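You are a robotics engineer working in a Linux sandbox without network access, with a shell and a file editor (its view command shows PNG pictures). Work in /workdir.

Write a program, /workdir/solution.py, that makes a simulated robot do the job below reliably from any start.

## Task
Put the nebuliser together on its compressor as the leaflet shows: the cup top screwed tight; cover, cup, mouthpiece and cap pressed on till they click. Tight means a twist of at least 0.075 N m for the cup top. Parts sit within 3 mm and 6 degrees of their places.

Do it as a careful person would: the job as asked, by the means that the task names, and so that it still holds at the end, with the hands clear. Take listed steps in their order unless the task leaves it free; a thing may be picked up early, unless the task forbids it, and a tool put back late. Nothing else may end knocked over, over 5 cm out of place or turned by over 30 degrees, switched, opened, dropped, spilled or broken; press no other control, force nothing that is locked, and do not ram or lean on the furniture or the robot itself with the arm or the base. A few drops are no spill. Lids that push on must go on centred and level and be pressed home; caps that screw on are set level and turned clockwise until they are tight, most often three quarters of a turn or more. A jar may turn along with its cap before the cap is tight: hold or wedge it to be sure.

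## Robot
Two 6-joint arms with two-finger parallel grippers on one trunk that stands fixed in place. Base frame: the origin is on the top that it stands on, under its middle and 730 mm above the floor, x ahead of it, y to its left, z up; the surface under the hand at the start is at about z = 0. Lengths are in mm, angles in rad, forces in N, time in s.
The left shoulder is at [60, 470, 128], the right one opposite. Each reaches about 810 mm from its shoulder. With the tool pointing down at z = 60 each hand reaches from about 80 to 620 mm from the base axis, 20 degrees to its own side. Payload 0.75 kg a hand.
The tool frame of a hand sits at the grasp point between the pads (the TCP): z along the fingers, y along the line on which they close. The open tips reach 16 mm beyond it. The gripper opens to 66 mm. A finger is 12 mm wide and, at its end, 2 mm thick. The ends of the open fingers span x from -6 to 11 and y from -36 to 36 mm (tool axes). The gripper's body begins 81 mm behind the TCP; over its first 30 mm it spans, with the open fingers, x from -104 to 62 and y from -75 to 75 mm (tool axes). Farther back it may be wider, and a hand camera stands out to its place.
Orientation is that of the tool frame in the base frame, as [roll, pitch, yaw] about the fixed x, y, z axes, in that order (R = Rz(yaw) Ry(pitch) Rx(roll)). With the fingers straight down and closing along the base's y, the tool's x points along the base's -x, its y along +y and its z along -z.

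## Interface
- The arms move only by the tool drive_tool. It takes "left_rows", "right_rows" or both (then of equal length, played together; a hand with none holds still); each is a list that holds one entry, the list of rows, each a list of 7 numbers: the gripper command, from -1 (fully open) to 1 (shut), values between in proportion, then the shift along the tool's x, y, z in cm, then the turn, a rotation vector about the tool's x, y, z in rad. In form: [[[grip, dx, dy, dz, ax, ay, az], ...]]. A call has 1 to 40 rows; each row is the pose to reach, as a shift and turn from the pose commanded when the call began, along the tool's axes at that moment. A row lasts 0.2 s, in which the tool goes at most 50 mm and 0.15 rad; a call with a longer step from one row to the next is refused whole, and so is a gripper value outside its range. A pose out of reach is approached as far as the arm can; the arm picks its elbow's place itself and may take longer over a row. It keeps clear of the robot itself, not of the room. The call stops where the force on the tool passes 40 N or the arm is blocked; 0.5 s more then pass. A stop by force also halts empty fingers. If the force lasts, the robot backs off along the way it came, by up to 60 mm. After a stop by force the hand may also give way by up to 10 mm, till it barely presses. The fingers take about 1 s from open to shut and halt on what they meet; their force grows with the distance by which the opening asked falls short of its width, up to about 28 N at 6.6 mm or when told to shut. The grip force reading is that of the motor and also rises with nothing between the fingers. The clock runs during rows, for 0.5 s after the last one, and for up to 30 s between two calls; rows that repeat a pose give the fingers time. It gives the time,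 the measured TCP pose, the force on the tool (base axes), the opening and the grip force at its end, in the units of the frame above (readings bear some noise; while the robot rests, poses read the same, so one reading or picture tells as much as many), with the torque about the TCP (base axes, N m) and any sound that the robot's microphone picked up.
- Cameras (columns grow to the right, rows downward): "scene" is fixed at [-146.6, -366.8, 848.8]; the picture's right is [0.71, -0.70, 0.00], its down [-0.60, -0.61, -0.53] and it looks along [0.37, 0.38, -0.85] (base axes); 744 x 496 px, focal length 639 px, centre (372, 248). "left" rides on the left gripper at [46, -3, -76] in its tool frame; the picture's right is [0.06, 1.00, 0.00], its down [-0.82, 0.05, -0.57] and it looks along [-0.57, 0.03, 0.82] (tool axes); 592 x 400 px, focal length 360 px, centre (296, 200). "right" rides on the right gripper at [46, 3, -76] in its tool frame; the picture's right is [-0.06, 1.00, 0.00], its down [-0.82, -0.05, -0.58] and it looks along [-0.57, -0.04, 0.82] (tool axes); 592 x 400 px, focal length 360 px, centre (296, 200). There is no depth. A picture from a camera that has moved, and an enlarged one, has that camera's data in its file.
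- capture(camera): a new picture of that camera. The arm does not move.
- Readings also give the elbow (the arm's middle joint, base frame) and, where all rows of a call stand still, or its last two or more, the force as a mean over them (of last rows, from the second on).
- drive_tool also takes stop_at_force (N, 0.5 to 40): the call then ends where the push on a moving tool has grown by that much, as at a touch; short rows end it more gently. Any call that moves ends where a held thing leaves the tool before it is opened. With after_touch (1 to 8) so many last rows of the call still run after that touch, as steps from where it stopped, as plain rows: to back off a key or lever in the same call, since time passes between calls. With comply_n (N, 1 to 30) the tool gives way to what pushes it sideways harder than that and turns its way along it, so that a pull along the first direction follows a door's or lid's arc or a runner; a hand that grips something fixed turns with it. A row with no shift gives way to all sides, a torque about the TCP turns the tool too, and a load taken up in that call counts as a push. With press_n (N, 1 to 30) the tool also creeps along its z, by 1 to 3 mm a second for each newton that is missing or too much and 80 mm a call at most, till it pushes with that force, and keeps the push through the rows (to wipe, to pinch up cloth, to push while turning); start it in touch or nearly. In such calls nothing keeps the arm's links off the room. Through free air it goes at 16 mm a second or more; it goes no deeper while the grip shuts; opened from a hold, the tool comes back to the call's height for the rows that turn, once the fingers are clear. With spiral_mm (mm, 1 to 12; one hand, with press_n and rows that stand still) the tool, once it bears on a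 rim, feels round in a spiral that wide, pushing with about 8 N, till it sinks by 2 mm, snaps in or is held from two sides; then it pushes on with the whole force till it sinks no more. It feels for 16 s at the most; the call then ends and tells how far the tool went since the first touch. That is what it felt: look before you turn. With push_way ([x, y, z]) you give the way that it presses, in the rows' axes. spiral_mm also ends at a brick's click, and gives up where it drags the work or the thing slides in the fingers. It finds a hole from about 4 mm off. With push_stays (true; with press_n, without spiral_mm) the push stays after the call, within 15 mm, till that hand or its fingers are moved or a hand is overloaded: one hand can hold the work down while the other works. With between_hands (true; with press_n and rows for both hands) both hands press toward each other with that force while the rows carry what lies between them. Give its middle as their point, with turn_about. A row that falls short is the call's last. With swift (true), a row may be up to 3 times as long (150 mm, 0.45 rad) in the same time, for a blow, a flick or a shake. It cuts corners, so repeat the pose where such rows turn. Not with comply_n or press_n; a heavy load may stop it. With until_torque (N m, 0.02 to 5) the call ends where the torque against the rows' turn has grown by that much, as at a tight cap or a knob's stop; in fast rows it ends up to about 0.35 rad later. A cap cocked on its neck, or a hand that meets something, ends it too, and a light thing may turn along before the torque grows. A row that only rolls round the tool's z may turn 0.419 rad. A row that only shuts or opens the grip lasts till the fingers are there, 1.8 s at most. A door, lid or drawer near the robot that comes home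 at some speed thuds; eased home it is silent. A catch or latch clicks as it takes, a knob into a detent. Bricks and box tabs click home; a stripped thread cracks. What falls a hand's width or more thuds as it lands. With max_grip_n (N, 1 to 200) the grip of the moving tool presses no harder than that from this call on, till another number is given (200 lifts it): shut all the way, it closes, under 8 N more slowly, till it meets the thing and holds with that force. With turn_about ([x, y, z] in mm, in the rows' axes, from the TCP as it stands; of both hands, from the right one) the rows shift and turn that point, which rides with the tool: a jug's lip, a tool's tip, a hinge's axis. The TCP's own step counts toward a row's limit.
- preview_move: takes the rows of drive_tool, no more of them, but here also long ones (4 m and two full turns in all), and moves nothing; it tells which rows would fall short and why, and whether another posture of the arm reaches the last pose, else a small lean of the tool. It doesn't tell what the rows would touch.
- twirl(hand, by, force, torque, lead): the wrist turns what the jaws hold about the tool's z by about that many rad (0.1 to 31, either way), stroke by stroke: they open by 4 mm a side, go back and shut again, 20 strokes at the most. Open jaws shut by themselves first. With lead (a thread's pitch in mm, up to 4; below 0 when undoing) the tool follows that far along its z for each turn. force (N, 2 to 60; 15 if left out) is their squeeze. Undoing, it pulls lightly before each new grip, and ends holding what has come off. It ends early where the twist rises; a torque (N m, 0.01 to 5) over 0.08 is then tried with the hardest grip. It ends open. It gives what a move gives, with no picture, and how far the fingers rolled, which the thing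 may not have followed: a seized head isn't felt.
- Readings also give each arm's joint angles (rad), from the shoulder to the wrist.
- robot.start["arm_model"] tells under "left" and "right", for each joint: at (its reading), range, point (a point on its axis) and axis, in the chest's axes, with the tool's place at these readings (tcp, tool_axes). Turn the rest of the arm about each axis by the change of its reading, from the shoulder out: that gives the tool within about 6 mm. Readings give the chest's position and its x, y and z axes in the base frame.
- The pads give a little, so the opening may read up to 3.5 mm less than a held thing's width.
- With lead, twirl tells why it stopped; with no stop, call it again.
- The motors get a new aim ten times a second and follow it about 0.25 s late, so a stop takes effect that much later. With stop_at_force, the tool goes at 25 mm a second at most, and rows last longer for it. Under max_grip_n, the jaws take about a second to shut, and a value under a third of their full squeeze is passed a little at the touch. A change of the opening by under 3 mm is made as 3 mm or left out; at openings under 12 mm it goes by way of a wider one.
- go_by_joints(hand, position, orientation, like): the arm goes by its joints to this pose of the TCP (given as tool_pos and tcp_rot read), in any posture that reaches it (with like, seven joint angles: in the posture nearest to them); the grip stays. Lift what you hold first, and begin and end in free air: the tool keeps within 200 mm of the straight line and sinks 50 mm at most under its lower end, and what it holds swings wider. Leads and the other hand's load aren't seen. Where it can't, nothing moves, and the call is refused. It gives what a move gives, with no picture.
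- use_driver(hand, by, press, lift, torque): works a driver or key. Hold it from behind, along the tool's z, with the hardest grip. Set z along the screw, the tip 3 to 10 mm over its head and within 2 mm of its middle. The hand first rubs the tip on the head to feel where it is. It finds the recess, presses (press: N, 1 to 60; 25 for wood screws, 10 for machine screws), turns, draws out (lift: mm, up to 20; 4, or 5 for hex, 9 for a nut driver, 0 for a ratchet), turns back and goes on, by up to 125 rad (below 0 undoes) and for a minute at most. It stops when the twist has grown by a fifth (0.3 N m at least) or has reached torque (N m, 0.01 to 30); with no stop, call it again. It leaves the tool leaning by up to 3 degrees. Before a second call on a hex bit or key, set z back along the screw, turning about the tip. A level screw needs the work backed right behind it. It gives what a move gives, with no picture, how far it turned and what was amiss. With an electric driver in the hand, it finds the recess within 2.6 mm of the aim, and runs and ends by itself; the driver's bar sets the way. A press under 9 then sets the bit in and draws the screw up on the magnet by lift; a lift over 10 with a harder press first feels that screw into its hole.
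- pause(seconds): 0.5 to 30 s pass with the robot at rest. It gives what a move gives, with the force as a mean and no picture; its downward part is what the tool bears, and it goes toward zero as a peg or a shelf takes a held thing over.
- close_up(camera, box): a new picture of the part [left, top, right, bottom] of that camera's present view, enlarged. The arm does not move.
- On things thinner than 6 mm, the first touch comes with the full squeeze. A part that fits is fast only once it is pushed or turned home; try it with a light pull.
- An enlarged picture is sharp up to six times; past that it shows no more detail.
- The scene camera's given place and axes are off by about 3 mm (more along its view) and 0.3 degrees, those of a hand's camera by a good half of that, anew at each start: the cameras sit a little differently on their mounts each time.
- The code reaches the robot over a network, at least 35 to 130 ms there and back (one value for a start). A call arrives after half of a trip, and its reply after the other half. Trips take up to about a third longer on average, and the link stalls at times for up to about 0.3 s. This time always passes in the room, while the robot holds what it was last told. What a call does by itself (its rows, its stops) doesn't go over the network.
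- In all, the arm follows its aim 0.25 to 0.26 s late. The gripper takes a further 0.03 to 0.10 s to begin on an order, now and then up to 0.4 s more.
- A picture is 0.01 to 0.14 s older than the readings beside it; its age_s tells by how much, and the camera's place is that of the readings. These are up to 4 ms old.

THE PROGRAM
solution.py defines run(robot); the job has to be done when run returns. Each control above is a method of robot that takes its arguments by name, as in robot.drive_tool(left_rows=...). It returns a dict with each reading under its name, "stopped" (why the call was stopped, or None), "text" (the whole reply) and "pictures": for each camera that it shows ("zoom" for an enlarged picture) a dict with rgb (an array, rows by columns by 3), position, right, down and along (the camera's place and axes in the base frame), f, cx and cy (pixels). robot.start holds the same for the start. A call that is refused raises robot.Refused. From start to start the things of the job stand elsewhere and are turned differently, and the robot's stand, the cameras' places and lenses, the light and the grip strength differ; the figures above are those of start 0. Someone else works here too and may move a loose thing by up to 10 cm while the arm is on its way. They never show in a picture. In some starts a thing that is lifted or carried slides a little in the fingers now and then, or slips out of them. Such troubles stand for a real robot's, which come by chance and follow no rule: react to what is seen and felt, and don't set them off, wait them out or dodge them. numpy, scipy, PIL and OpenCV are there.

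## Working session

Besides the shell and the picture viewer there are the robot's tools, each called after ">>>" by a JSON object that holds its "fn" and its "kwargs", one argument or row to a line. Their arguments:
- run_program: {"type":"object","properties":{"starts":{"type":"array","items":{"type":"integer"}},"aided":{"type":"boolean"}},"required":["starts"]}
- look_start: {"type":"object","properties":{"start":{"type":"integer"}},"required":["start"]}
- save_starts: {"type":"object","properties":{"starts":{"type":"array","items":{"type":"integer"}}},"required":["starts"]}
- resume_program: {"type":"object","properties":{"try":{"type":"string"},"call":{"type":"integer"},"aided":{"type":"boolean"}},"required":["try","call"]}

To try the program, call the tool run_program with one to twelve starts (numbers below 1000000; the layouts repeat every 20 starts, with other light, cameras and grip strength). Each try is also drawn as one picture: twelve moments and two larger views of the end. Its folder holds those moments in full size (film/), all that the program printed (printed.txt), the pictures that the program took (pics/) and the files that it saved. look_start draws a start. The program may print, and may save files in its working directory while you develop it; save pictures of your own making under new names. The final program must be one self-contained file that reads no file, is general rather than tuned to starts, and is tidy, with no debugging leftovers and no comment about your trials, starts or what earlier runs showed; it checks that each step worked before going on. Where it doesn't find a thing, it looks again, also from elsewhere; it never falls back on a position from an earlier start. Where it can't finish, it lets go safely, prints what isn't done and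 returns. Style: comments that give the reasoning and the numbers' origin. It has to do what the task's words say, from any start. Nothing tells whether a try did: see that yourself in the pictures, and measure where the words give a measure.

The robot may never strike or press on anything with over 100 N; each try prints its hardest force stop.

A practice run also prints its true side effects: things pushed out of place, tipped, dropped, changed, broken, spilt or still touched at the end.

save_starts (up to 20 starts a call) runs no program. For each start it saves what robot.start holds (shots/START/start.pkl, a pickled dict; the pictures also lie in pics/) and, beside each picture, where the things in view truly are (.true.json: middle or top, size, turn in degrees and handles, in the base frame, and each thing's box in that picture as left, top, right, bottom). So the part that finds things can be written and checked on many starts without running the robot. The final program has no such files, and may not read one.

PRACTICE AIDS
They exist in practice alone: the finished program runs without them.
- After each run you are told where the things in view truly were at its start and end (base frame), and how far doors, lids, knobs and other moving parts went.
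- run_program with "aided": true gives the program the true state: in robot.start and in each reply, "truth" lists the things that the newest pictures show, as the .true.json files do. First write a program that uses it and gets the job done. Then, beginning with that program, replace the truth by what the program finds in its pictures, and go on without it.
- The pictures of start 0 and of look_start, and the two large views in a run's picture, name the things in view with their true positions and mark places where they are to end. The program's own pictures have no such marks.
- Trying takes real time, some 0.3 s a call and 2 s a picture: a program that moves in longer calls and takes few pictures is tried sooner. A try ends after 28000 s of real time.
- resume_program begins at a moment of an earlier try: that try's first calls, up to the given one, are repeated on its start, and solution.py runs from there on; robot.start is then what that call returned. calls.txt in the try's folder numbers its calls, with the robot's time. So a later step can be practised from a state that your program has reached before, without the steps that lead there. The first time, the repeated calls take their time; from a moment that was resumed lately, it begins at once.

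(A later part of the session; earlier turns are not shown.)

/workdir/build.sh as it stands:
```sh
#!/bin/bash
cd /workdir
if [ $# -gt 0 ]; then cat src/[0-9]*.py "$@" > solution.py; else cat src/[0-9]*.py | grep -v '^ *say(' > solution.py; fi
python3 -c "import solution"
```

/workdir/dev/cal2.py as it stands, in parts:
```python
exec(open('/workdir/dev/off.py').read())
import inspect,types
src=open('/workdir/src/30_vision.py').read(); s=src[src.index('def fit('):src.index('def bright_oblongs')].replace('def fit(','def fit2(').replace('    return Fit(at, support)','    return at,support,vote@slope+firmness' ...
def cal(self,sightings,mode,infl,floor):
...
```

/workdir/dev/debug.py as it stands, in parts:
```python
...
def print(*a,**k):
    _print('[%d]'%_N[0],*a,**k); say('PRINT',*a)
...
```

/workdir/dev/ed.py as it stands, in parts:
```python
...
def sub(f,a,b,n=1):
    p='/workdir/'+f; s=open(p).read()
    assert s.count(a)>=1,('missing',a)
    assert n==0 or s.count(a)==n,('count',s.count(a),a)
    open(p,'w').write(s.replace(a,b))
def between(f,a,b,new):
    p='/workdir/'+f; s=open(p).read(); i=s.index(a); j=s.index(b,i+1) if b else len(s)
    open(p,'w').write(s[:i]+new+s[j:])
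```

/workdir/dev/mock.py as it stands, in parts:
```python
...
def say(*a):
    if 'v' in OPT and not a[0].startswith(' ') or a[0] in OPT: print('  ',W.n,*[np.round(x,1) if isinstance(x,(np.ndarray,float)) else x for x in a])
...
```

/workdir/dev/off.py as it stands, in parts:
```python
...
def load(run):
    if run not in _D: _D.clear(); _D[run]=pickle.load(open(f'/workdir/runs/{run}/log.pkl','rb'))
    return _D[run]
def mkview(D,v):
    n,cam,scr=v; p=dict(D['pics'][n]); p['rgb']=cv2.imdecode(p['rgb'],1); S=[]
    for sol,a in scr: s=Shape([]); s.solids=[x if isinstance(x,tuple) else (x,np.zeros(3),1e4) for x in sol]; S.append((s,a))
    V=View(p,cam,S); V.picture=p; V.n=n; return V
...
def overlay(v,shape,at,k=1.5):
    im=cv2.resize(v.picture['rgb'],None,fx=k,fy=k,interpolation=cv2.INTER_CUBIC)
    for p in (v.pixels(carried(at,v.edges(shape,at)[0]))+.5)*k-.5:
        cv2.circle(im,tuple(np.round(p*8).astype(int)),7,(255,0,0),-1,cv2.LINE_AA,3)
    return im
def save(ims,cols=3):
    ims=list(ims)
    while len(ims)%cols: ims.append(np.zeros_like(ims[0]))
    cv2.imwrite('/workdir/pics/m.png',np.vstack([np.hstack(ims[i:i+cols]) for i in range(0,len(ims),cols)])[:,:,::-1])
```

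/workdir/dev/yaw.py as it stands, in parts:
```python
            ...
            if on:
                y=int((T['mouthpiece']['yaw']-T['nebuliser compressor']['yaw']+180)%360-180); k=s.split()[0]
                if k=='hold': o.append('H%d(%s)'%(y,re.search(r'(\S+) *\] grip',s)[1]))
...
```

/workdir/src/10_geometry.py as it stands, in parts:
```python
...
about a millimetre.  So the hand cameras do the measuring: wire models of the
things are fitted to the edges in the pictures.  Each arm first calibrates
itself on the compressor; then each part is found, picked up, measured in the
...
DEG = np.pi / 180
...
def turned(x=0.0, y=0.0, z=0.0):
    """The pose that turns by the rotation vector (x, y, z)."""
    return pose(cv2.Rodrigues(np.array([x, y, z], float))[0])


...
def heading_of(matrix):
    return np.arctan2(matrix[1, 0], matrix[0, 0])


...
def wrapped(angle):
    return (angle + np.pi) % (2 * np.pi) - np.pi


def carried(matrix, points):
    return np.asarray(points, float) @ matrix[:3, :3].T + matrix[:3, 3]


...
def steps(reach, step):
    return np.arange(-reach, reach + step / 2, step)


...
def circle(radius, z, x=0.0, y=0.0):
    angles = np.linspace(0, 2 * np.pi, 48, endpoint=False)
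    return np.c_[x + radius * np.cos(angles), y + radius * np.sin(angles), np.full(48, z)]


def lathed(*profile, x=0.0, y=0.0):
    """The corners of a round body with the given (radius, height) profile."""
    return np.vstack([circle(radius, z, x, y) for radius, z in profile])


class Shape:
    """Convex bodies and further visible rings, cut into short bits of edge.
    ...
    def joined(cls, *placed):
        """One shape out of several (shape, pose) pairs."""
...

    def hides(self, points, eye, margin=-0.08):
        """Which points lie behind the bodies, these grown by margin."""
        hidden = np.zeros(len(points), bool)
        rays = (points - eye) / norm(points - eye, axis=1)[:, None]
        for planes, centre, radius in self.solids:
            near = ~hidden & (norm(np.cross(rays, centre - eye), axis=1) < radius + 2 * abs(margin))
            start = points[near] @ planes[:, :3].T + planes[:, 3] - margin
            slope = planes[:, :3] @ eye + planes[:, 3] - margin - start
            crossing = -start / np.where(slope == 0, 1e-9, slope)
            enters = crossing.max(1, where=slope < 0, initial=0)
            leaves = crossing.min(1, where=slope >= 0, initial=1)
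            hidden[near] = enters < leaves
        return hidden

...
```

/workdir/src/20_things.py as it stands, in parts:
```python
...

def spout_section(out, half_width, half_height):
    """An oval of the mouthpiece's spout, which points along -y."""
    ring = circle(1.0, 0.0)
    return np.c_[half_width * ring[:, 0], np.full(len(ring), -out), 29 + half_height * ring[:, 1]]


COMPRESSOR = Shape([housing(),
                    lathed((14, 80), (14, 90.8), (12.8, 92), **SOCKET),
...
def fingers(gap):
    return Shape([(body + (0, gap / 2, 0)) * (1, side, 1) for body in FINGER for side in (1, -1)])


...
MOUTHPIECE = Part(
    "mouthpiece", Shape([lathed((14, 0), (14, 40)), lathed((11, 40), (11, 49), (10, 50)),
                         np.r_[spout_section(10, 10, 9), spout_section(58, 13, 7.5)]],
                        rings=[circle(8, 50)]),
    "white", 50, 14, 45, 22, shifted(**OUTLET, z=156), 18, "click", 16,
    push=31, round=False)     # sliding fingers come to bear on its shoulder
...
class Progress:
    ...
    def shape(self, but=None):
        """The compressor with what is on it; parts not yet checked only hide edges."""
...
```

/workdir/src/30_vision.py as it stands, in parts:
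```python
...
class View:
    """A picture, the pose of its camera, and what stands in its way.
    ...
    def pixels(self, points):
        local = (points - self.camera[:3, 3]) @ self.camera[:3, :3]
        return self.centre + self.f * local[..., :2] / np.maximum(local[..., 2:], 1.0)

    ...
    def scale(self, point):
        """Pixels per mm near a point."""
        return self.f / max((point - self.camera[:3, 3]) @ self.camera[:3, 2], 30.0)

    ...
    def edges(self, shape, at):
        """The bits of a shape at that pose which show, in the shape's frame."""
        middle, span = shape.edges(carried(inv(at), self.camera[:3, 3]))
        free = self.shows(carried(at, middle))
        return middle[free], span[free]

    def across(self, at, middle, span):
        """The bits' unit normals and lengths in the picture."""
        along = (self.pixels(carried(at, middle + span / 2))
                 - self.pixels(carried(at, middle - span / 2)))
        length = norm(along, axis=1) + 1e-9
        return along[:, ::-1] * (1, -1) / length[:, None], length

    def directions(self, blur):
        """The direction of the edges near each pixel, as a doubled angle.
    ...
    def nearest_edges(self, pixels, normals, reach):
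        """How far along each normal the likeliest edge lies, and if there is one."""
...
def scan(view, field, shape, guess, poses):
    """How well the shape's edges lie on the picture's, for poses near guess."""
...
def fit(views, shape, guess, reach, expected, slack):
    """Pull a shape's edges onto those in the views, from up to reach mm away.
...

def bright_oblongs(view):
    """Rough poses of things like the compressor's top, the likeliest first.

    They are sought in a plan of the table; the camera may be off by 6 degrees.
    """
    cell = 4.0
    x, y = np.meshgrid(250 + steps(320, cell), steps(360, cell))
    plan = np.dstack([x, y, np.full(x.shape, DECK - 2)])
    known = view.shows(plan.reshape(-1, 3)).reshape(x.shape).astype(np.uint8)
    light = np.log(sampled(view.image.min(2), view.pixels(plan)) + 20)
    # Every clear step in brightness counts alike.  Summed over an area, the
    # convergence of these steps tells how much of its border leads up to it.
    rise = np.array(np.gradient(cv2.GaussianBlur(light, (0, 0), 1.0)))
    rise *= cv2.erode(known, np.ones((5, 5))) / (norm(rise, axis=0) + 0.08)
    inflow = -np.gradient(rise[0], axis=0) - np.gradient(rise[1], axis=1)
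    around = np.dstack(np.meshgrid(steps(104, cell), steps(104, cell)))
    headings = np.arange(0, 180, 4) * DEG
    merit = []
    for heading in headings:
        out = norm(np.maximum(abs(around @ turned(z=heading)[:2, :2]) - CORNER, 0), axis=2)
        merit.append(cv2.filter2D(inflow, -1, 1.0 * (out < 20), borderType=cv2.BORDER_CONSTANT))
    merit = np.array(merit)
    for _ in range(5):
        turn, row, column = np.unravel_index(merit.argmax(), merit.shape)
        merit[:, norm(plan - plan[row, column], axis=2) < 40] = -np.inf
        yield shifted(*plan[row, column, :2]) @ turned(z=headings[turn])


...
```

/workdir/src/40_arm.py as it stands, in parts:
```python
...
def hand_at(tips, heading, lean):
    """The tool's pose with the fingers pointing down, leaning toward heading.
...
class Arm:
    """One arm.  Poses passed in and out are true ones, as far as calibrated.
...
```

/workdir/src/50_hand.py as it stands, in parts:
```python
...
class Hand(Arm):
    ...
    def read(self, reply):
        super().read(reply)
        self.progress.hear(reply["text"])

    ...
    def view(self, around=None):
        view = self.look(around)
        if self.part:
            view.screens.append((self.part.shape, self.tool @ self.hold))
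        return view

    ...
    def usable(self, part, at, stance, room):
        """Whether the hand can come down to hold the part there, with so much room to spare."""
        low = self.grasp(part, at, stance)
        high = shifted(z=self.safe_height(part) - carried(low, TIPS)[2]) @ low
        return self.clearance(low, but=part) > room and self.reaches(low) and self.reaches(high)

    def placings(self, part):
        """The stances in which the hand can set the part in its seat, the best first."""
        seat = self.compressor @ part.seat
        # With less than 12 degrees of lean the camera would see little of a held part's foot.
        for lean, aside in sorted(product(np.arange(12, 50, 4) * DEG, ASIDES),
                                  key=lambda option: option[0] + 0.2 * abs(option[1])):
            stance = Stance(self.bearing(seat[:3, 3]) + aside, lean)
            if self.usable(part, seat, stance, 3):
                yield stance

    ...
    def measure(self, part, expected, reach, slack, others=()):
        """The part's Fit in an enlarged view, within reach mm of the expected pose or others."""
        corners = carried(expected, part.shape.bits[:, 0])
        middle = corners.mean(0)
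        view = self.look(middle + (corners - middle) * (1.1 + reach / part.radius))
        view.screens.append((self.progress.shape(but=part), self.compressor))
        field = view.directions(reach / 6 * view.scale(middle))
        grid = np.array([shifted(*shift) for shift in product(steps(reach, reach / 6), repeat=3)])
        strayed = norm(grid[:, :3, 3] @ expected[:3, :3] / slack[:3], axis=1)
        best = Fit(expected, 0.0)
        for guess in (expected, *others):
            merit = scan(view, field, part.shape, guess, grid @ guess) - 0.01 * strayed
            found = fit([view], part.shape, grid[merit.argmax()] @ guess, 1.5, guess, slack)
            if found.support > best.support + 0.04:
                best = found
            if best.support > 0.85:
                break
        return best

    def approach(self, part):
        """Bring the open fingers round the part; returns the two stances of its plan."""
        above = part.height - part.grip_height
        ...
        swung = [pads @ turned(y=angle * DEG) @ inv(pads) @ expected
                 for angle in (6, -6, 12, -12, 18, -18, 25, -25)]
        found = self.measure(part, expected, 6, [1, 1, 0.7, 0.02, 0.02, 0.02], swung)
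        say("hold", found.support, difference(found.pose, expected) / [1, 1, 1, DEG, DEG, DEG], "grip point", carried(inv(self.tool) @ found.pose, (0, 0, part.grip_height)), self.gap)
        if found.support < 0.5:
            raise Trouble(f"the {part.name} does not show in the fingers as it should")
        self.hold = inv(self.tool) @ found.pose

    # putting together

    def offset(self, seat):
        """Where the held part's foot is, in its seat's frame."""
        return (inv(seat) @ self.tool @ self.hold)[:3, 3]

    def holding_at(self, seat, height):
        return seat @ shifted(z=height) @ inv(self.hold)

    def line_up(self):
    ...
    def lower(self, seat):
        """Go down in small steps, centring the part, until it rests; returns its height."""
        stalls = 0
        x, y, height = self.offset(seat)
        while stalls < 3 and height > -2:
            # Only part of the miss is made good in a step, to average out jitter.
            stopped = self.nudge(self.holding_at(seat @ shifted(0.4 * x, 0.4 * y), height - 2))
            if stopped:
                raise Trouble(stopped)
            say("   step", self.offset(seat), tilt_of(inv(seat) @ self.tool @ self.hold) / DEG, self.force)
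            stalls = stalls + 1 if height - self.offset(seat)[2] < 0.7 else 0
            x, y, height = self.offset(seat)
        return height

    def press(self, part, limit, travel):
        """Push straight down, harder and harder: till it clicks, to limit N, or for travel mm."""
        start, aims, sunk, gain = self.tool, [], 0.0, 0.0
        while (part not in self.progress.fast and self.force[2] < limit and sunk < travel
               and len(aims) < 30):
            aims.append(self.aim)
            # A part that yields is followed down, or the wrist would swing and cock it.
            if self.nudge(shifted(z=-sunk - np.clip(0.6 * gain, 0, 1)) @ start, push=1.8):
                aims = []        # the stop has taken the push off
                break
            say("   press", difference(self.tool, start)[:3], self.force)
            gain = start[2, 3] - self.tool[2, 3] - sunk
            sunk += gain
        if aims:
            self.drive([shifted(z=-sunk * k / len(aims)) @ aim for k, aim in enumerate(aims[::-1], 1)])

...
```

```bash
cd /workdir && python3 - <<'E'
exec(open('dev/ed.py').read())
sub('src/10_geometry.py','''    def hides(self''','''    def beyond(self, radius):
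        """The same shape with only those edges that lie so far from its z axis."""
        outer = Shape.joined((self, np.eye(4)))
        outer.bits = self.bits[norm(self.bits[:, 0, :2], axis=1) > radius]
        return outer

    def hides(self''')
sub('src/30_vision.py','''def bright_oblongs''','''def best_spin(view, field, part, at):
    """The pose turned about its axis to suit the spout, which has little say in a fit."""
    spout = part.shape.beyond(part.radius + 3)
    return max((at @ turned(z=angle * DEG) for angle in sorted(steps(24, 1.2), key=abs)),
               key=lambda spun: (scan(view, field, spout, spun, spun[None])[0]
                                 * np.sqrt(len(view.edges(spout, spun)[0]))))


def bright_oblongs''')
sub('src/50_hand.py','''                break
        return best

    def approach''','''                break
        if not part.round:
            spun = best_spin(view, field, part, best.pose)
            best = fit([view], part.shape, spun, 1.0, spun, slack)
        return best

    def approach''')
E
cat > dev/spin.py <<'E'
exec(open('/workdir/dev/off.py').read())
import types
D=load('025_start46'); a=Arm(types.SimpleNamespace(start=D['start']),'right')
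sp=MOUTHPIECE.shape.beyond(17)
for lean in (12,28):
  o=[]
  for h in range(-180,180,10):
    tool=hand_at((0,0,45),(h-90)*DEG,lean*DEG); v=View(D['start']['pictures']['right'],tool@a.mount,[(fingers(20.5),tool)]); o.append((h,len(v.edges(sp,np.eye(4))[0])))
  print(o)
for d in sorted(glob.glob('/workdir/runs/02[35]_*')):
    run=d.split('/')[-1]; D=load(run); o=[]
    ns=sorted({f['views'][0][0] for f in D['fits'] if f['name']=='mouthpiece' and f['reach']==1.5})
    for n in ns:
        f=max([f for f in D['fits'] if f['name']=='mouthpiece' and f['views'][0][0]==n],key=lambda f:f['support']); v=mkview(D,f['views'][0])
        t=time.time(); field=v.directions(0.8*v.scale(f['pose'][:3,3])); s=best_spin(v,field,MOUTHPIECE,f['pose']); r=fit([v],MOUTHPIECE.shape,s,1.,s,f['slack'])
        y=[t for t in D['log'][n-1][2]['truth'] if t['name']=='mouthpiece'][0]['yaw']*DEG
        o.append('%5.1f>%5.1f %.2f>%.2f (%3d) |'%(wrapped(heading_of(f['pose'])-y)/DEG,wrapped(heading_of(r.pose)-y)/DEG,f['support'],r.support,len(v.edges(sp,r.pose)[0])))
    print(run[-2:],*o,'%.1fs'%(time.time()-t))
E
python3 dev/spin.py
```

```text
[(-180, 13), (-170, 13), (-160, 14), (-150, 16), (-140, 19), (-130, 25), (-120, 37), (-110, 46), (-100, 62), (-90, 55), (-80, 39), (-70, 33), (-60, 26), (-50, 9), (-40, 7), (-30, 14), (-20, 25), (-10, 31), (0, 59), (10, 36), (20, 28), (30, 20), (40, 8), (50, 8), (60, 22), (70, 32), (80, 38), (90, 52), (100, 61), (110, 56), (120, 44), (130, 33), (140, 23), (150, 18), (160, 15), (170, 13)]
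[(-180, 13), (-170, 12), (-160, 13), (-150, 15), (-140, 18), (-130, 24), (-120, 34), (-110, 43), (-100, 58), (-90, 62), (-80, 52), (-70, 37), (-60, 32), (-50, 25), (-40, 12), (-30, 11), (-20, 17), (-10, 23), (0, 44), (10, 27), (20, 20), (30, 16), (40, 10), (50, 21), (60, 30), (70, 36), (80, 46), (90, 61), (100, 64), (110, 53), (120, 41), (130, 32), (140, 23), (150, 18), (160, 15), (170, 14)]
22  -0.7> -0.8 0.89>0.88 ( 21) |   0.1>  0.1 0.87>0.87 ( 21) |  -0.0> -0.1 0.84>0.84 ( 92) | 0.2s
26  -0.5> -0.5 0.82>0.82 ( 58) |  -0.3> -0.3 0.83>0.84 ( 55) |   0.1>  0.1 0.89>0.89 ( 52) | 0.1s
27  -1.6> -1.6 0.85>0.86 ( 27) |  -1.8> -1.9 0.82>0.82 ( 30) |  -0.8> -0.8 0.82>0.82 ( 92) | 0.2s
28  -0.7> -0.8 0.89>0.90 ( 32) |  -0.7> -0.5 0.78>0.75 ( 31) |  -5.6> -0.3 0.80>0.81 ( 47) | 0.2s
29  -1.3> -1.3 0.61>0.61 ( 47) |  -1.3> -1.3 0.72>0.71 ( 47) |   0.1>  0.1 0.80>0.80 ( 57) | 0.2s
31  -1.6>  0.4 0.78>0.79 ( 61) |  -0.9> -0.9 0.75>0.75 ( 63) |   0.6>  0.6 0.81>0.80 ( 51) | 0.2s
32  -0.2> -1.3 0.86>0.83 ( 45) |  -0.3> -0.3 0.73>0.74 ( 52) |   0.2>  0.2 0.83>0.83 ( 37) | 0.2s
33  -0.5> -0.5 0.82>0.83 ( 32) |  -0.8> -0.8 0.81>0.81 ( 32) |  -1.3> -1.2 0.72>0.74 ( 29) |  -0.3> -0.3 0.80>0.79 ( 92) | 0.2s
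35  -0.9> -0.9 0.86>0.87 ( 47) |  -0.3> -0.4 0.81>0.81 ( 48) |  -0.1> -0.1 0.88>0.88 ( 63) | 0.1s
36  -0.9> -0.9 0.92>0.92 ( 16) |  -0.8> -0.8 0.89>0.88 ( 16) |  -0.7> -0.7 0.86>0.83 ( 16) |  -2.0> -1.5 0.84>0.84 ( 92) | 0.2s
37  -0.4> -0.4 0.76>0.77 ( 39) |  -0.0> -0.0 0.77>0.76 ( 40) |  -0.0> -0.8 0.76>0.75 ( 92) | 0.2s
39  -0.1> -0.1 0.76>0.76 ( 26) |   0.0>  0.1 0.85>0.86 ( 27) |  -0.9> -0.9 0.75>0.76 ( 92) | 0.2s
40  -0.4> -0.4 0.83>0.84 ( 18) |   0.3>  0.2 0.77>0.83 ( 20) |  -0.3> -0.3 0.78>0.78 ( 92) | 0.2s
41  -1.0> -1.0 0.93>0.93 ( 34) |  -0.3> -0.3 0.90>0.90 ( 19) |  -0.8> -0.8 0.89>0.89 ( 60) | 0.1s
42  -0.3> -0.3 0.92>0.92 ( 17) |  -0.1> -0.2 0.90>0.92 ( 19) |   0.4>  0.3 0.79>0.80 ( 92) | 0.2s
43  -2.5> -2.5 0.86>0.86 ( 35) |  -4.6> -2.7 0.75>0.74 ( 33) |  -1.1> -1.0 0.85>0.84 ( 48) | 0.2s
44  -1.4> -1.4 0.92>0.92 ( 41) |  -2.0> -2.1 0.88>0.89 ( 40) |  -0.3> -0.3 0.82>0.83 ( 41) | 0.2s
45  -0.4>  0.0 0.72>0.76 ( 47) |   0.8>  0.8 0.80>0.79 ( 53) |   0.2>  0.7 0.72>0.78 ( 45) |   0.7>  0.7 0.78>0.79 ( 50) |   0.0>  0.0 0.81>0.81 ( 47) | 0.1s
46  -0.2> -0.2 0.86>0.86 ( 59) |  -4.8> -0.3 0.80>0.89 ( 34) |  -5.8>  0.3 0.80>0.86 ( 56) | 0.1s
47  -1.7> -1.8 0.85>0.84 ( 29) |  -2.3> -2.2 0.86>0.85 ( 30) |  -3.0> -1.5 0.82>0.80 ( 92) | 0.2s
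48  -0.8> -0.7 0.87>0.88 ( 32) |  -2.0> -2.0 0.85>0.85 ( 30) |   0.4>  0.5 0.83>0.82 ( 52) | 0.2s
49  -0.7> -0.7 0.81>0.81 ( 45) |  -0.8> -0.8 0.83>0.83 ( 45) |  -0.0> -0.1 0.84>0.84 ( 61) | 0.2s
50  -0.4> -0.4 0.87>0.87 ( 21) |  -1.1> -1.1 0.88>0.88 ( 22) |  -1.1> -1.3 0.85>0.85 ( 92) | 0.2s
51  -0.1> -0.1 0.84>0.83 ( 62) |  -0.8> -0.7 0.75>0.77 ( 59) |   0.8>  0.8 0.80>0.79 ( 50) | 0.2s
```

```bash
cd /workdir && cat > dev/spout.py <<'E'
exec(open('/workdir/dev/off.py').read())
V=[]
for d in sorted(glob.glob('/workdir/runs/02[35]_*')):
    run=d.split('/')[-1]; D=load(run)
    for n in sorted({f['views'][0][0] for f in D['fits'] if f['name']=='mouthpiece' and f['reach']==1.5}):
        f=max([f for f in D['fits'] if f['name']=='mouthpiece' and f['views'][0][0]==n],key=lambda f:f['support']); v=mkview(D,f['views'][0])
        s=best_spin(v,v.directions(0.8*v.scale(f['pose'][:3,3])),MOUTHPIECE,f['pose']); r=fit([v],MOUTHPIECE.shape,s,1.,s,f['slack'])
        V.append((run,n,f['views'][0],D['pics'][n],r.pose))
pickle.dump(V,open('/tmp/spout.pkl','wb'))
E
python3 dev/spout.py; python3 - <<'E'
exec(open('/workdir/dev/off.py').read())
V=pickle.load(open('/tmp/spout.pkl','rb')); ims=[]
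for key in (('22',2),('26',0),('46',0),('31',0)):
    run,n,vv,p,at=[x for x in V if x[0][-2:]==key[0]][key[1]]
    ims.append(overlay(mkview({'pics':{n:p}},vv),MOUTHPIECE.shape,at,1.6))
save(ims,2)
E
```

```text
(no output)
```

View /workdir/pics/m.png

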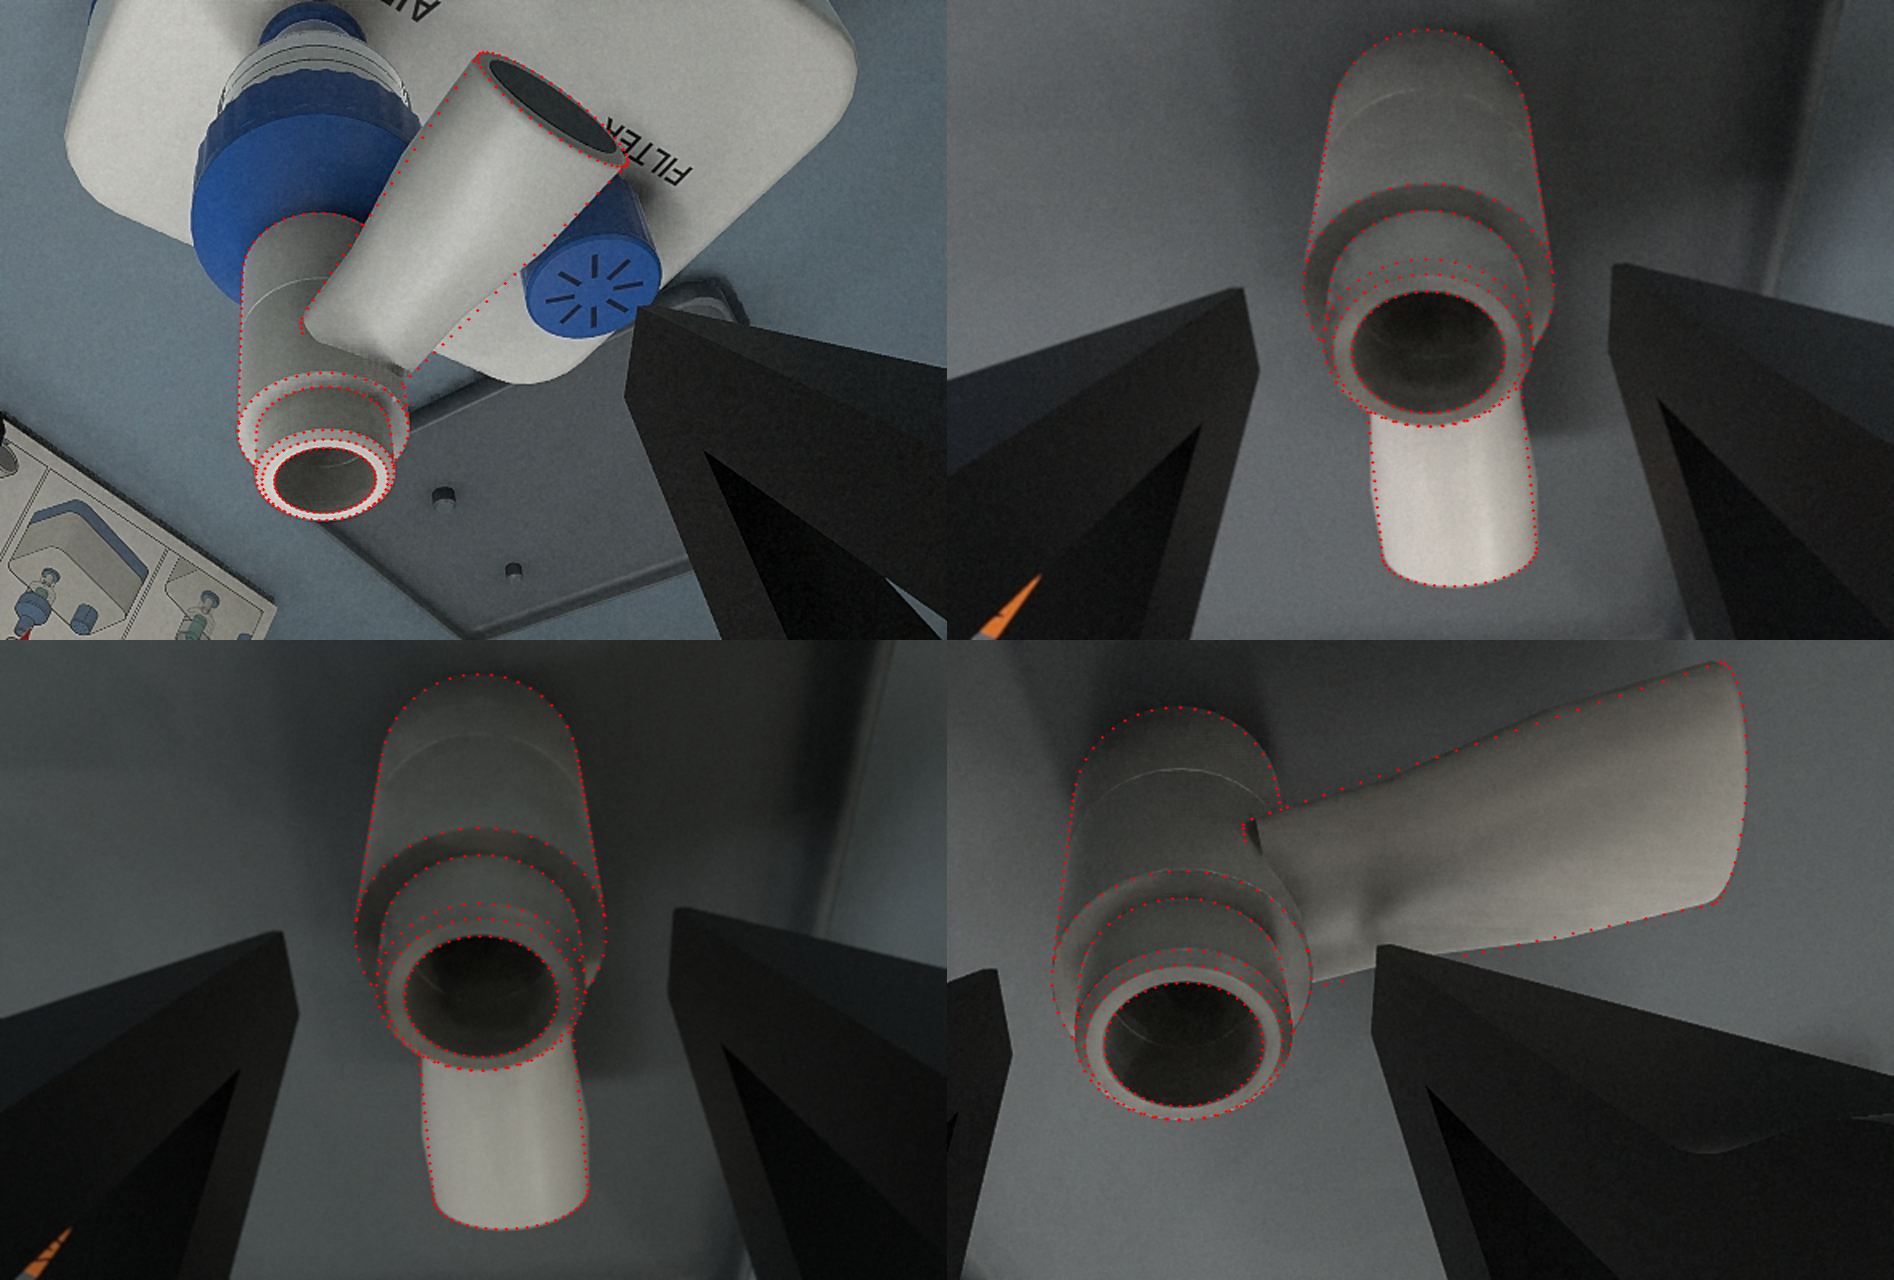

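```bash
cd /workdir && cat > dev/spout2.py <<'E'
exec(open('/workdir/dev/off.py').read())
V=[(mkview({'pics':{n:p}},vv),at) for run,n,vv,p,at in pickle.load(open('/tmp/spout.pkl','rb'))][::2]
def shape(p):
    r,w1,h1,o1,w2,h2,o2,w0,dz=p
    S=lambda *a:spout_section(*a)+(0,0,dz)
    return Shape([lathed((14, 0), (14, 40)), lathed((11, 40), (11, 49), (10, 50)),np.r_[S(8,r,r),S(24,r,r),S(30,8,7.5)],np.r_[S(18,w0,8.7),S(o1,w1,h1),S(o2,w2,h2)]],rings=[circle(8,50)])
def cost(sh):
    sp=sh.beyond(17); c=[]
    for v,at in V:
        m,s=v.edges(sp,at); pts=carried(at,m); sc=v.scale(pts.mean(0)); nr,l=v.across(at,m,s); o,f=v.nearest_edges(v.pixels(pts),nr,1.2*sc)
        c+=list(np.where(f,np.minimum(abs(o)/sc,.8),.8))
    return np.mean(c)
print('old',cost(MOUTHPIECE.shape))
p=np.array([9,12.5,8,40,13,7.5,58,7.7,0.]); 
for step in (.5,.25,.12):
    sh=shape(p); V=[(v,fit([v],sh,at,1.,at,[1,1,1,.02,.02,.05]).pose) for v,at in V]; best=cost(sh)
    for k in range(len(p)):
        for sg in (1,-1):
            while 1:
                q=p.copy(); q[k]+=sg*step*(3 if k==3 else 1); c=cost(shape(q))
                if c<best: p,best=q,c
                else: break
    print(p,best)
E
time python3 dev/spout2.py
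```

```text
old 0.31665259987531114
[10.  12.5  8.5 38.5 13.   7.5 58.   8.2  0. ] 0.2686003995475321
[ 9.75 12.5   8.5  38.5  13.    7.5  58.    8.45  0.  ] 0.23743592659104445
[ 9.75 12.5   8.26 38.5  13.    7.38 57.88  8.45  0.  ] 0.23372033725359462
real	0m13.390s
user	0m13.383s
sys	0m0.188s
```

```bash
cd /workdir && sed -e 's/np.r_\[S(8,r,r),S(24,r,r),S(30,8,7.5)\],np.r_\[S(18,w0,8.7)/np.r_[S(10,r,w0)/' -e 's/58,7.7,0/58,9,0/' dev/spout2.py > /tmp/s3.py && python3 /tmp/s3.py; sed -e 's/S(8,r,r),S(24,r,r)/S(8,r,r+dz),S(24,r,r+dz)/' -e 's/+(0,0,dz)//'  dev/spout2.py > /tmp/s4.py && python3 /tmp/s4.py
```

```text
old 0.31665259987531114
[ 8.5 12.5  8.  40.  13.   7.5 58.   7.   0. ] 0.2415758572670277
[ 8.75 12.5   8.   40.75 13.    7.25 58.    7.    0.  ] 0.23621620153035444
[ 8.87 12.62  8.   40.75 12.88  7.25 57.88  6.28  0.  ] 0.220989857573375
old 0.31665259987531114
[10.  12.5  8.5 38.5 13.   7.5 58.   8.2 -1. ] 0.25374113650020924
[10.   12.5   8.25 38.5  13.    7.5  58.    8.45 -1.  ] 0.2260850933169274
[10.   12.5   8.25 38.5  13.    7.38 57.88  8.45 -1.12] 0.2221844640941186
```

```bash
cd /workdir && python3 - <<'E'
exec(open('dev/ed.py').read())
between('src/20_things.py','def spout_section','COMPRESSOR = ','''def spout():
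    """The mouthpiece's spout: three ovals on a line along -y, 29 mm over its foot."""
    across, up, _ = circle(1.0, 0.0).T
    return np.vstack([np.c_[half_width * across, np.full(len(up), -out), 29 + half_height * up]
                      for out, half_width, half_height in ((10, 8.8, 7.5), (40, 12.5, 8), (58, 13, 7.3))])


''')
sub('src/20_things.py','''(10, 50)),
                         np.r_[spout_section(10, 10, 9), spout_section(58, 13, 7.5)]],
''','''(10, 50)), spout()],
''')
sub('src/50_hand.py','''            if self.usable(part, seat, stance, 3):
''','''            # A spout that points 45 degrees to a side is hidden by a finger.
            spout_aside = abs(wrapped(heading_of(seat) - 90 * DEG - stance.heading))
            if (part.round or abs(spout_aside - 45 * DEG) > 14 * DEG) and self.usable(part, seat, stance, 3):
''')
sub('src/50_hand.py','''    # putting together
''','''    def follow_spout(self):
        """Note how far a part with a spout has rolled between the fingers under a push.

        Returns the move of the tool that makes up for it.
        """
        if not self.part or self.part.round:
            return np.eye(4)
        before, expected = self.hold, self.tool @ self.hold
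        found = self.measure(self.part, expected, 5, [1, 1, 1.5, 0.03, 0.03, 0.03])
        rolled = heading_of(inv(expected) @ found.pose)
        say("   roll", found.support, rolled / DEG)
        if found.support > 0.6:      # it rolls by a degree or so at a time; more is a false fit
            self.hold = before @ turned(z=np.clip(rolled, -1.5 * DEG, 1.5 * DEG))
        return before @ inv(self.hold)

    # putting together
''')
sub('src/50_hand.py','''            stalls = stalls + 1 if height - self.offset(seat)[2] < 0.7 else 0
''','''            stalls = stalls + 1 if height - self.offset(seat)[2] < 0.7 else 0
            if height < 10:
                self.follow_spout()
''')
sub('src/50_hand.py','''            sunk += gain
''','''            sunk += gain
            start = start @ self.follow_spout()
''')
E
./build.sh dev/debug.py;  (python3 dev/mock.py "range(0,10)" plan > /tmp/m1.txt & python3 dev/mock.py "range(10,20)" plan > /tmp/m2.txt; wait); cat /tmp/m1.txt /tmp/m2.txt | grep -v " plan \|calls\|layout" | sort | uniq -c ; grep -h " plan mouth" /tmp/m1.txt /tmp/m2.txt | awk '{print $NF}' | sort -n | uniq -c;  python3 mont.py pics/m.png 2 888 runs/025_start45/o0344_comp.jpg runs/025_start45/o0318_comp.jpg
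```

```text
     20 The nebuliser is put together.
     18 12.0
      1 16.0
      1 20.0
```

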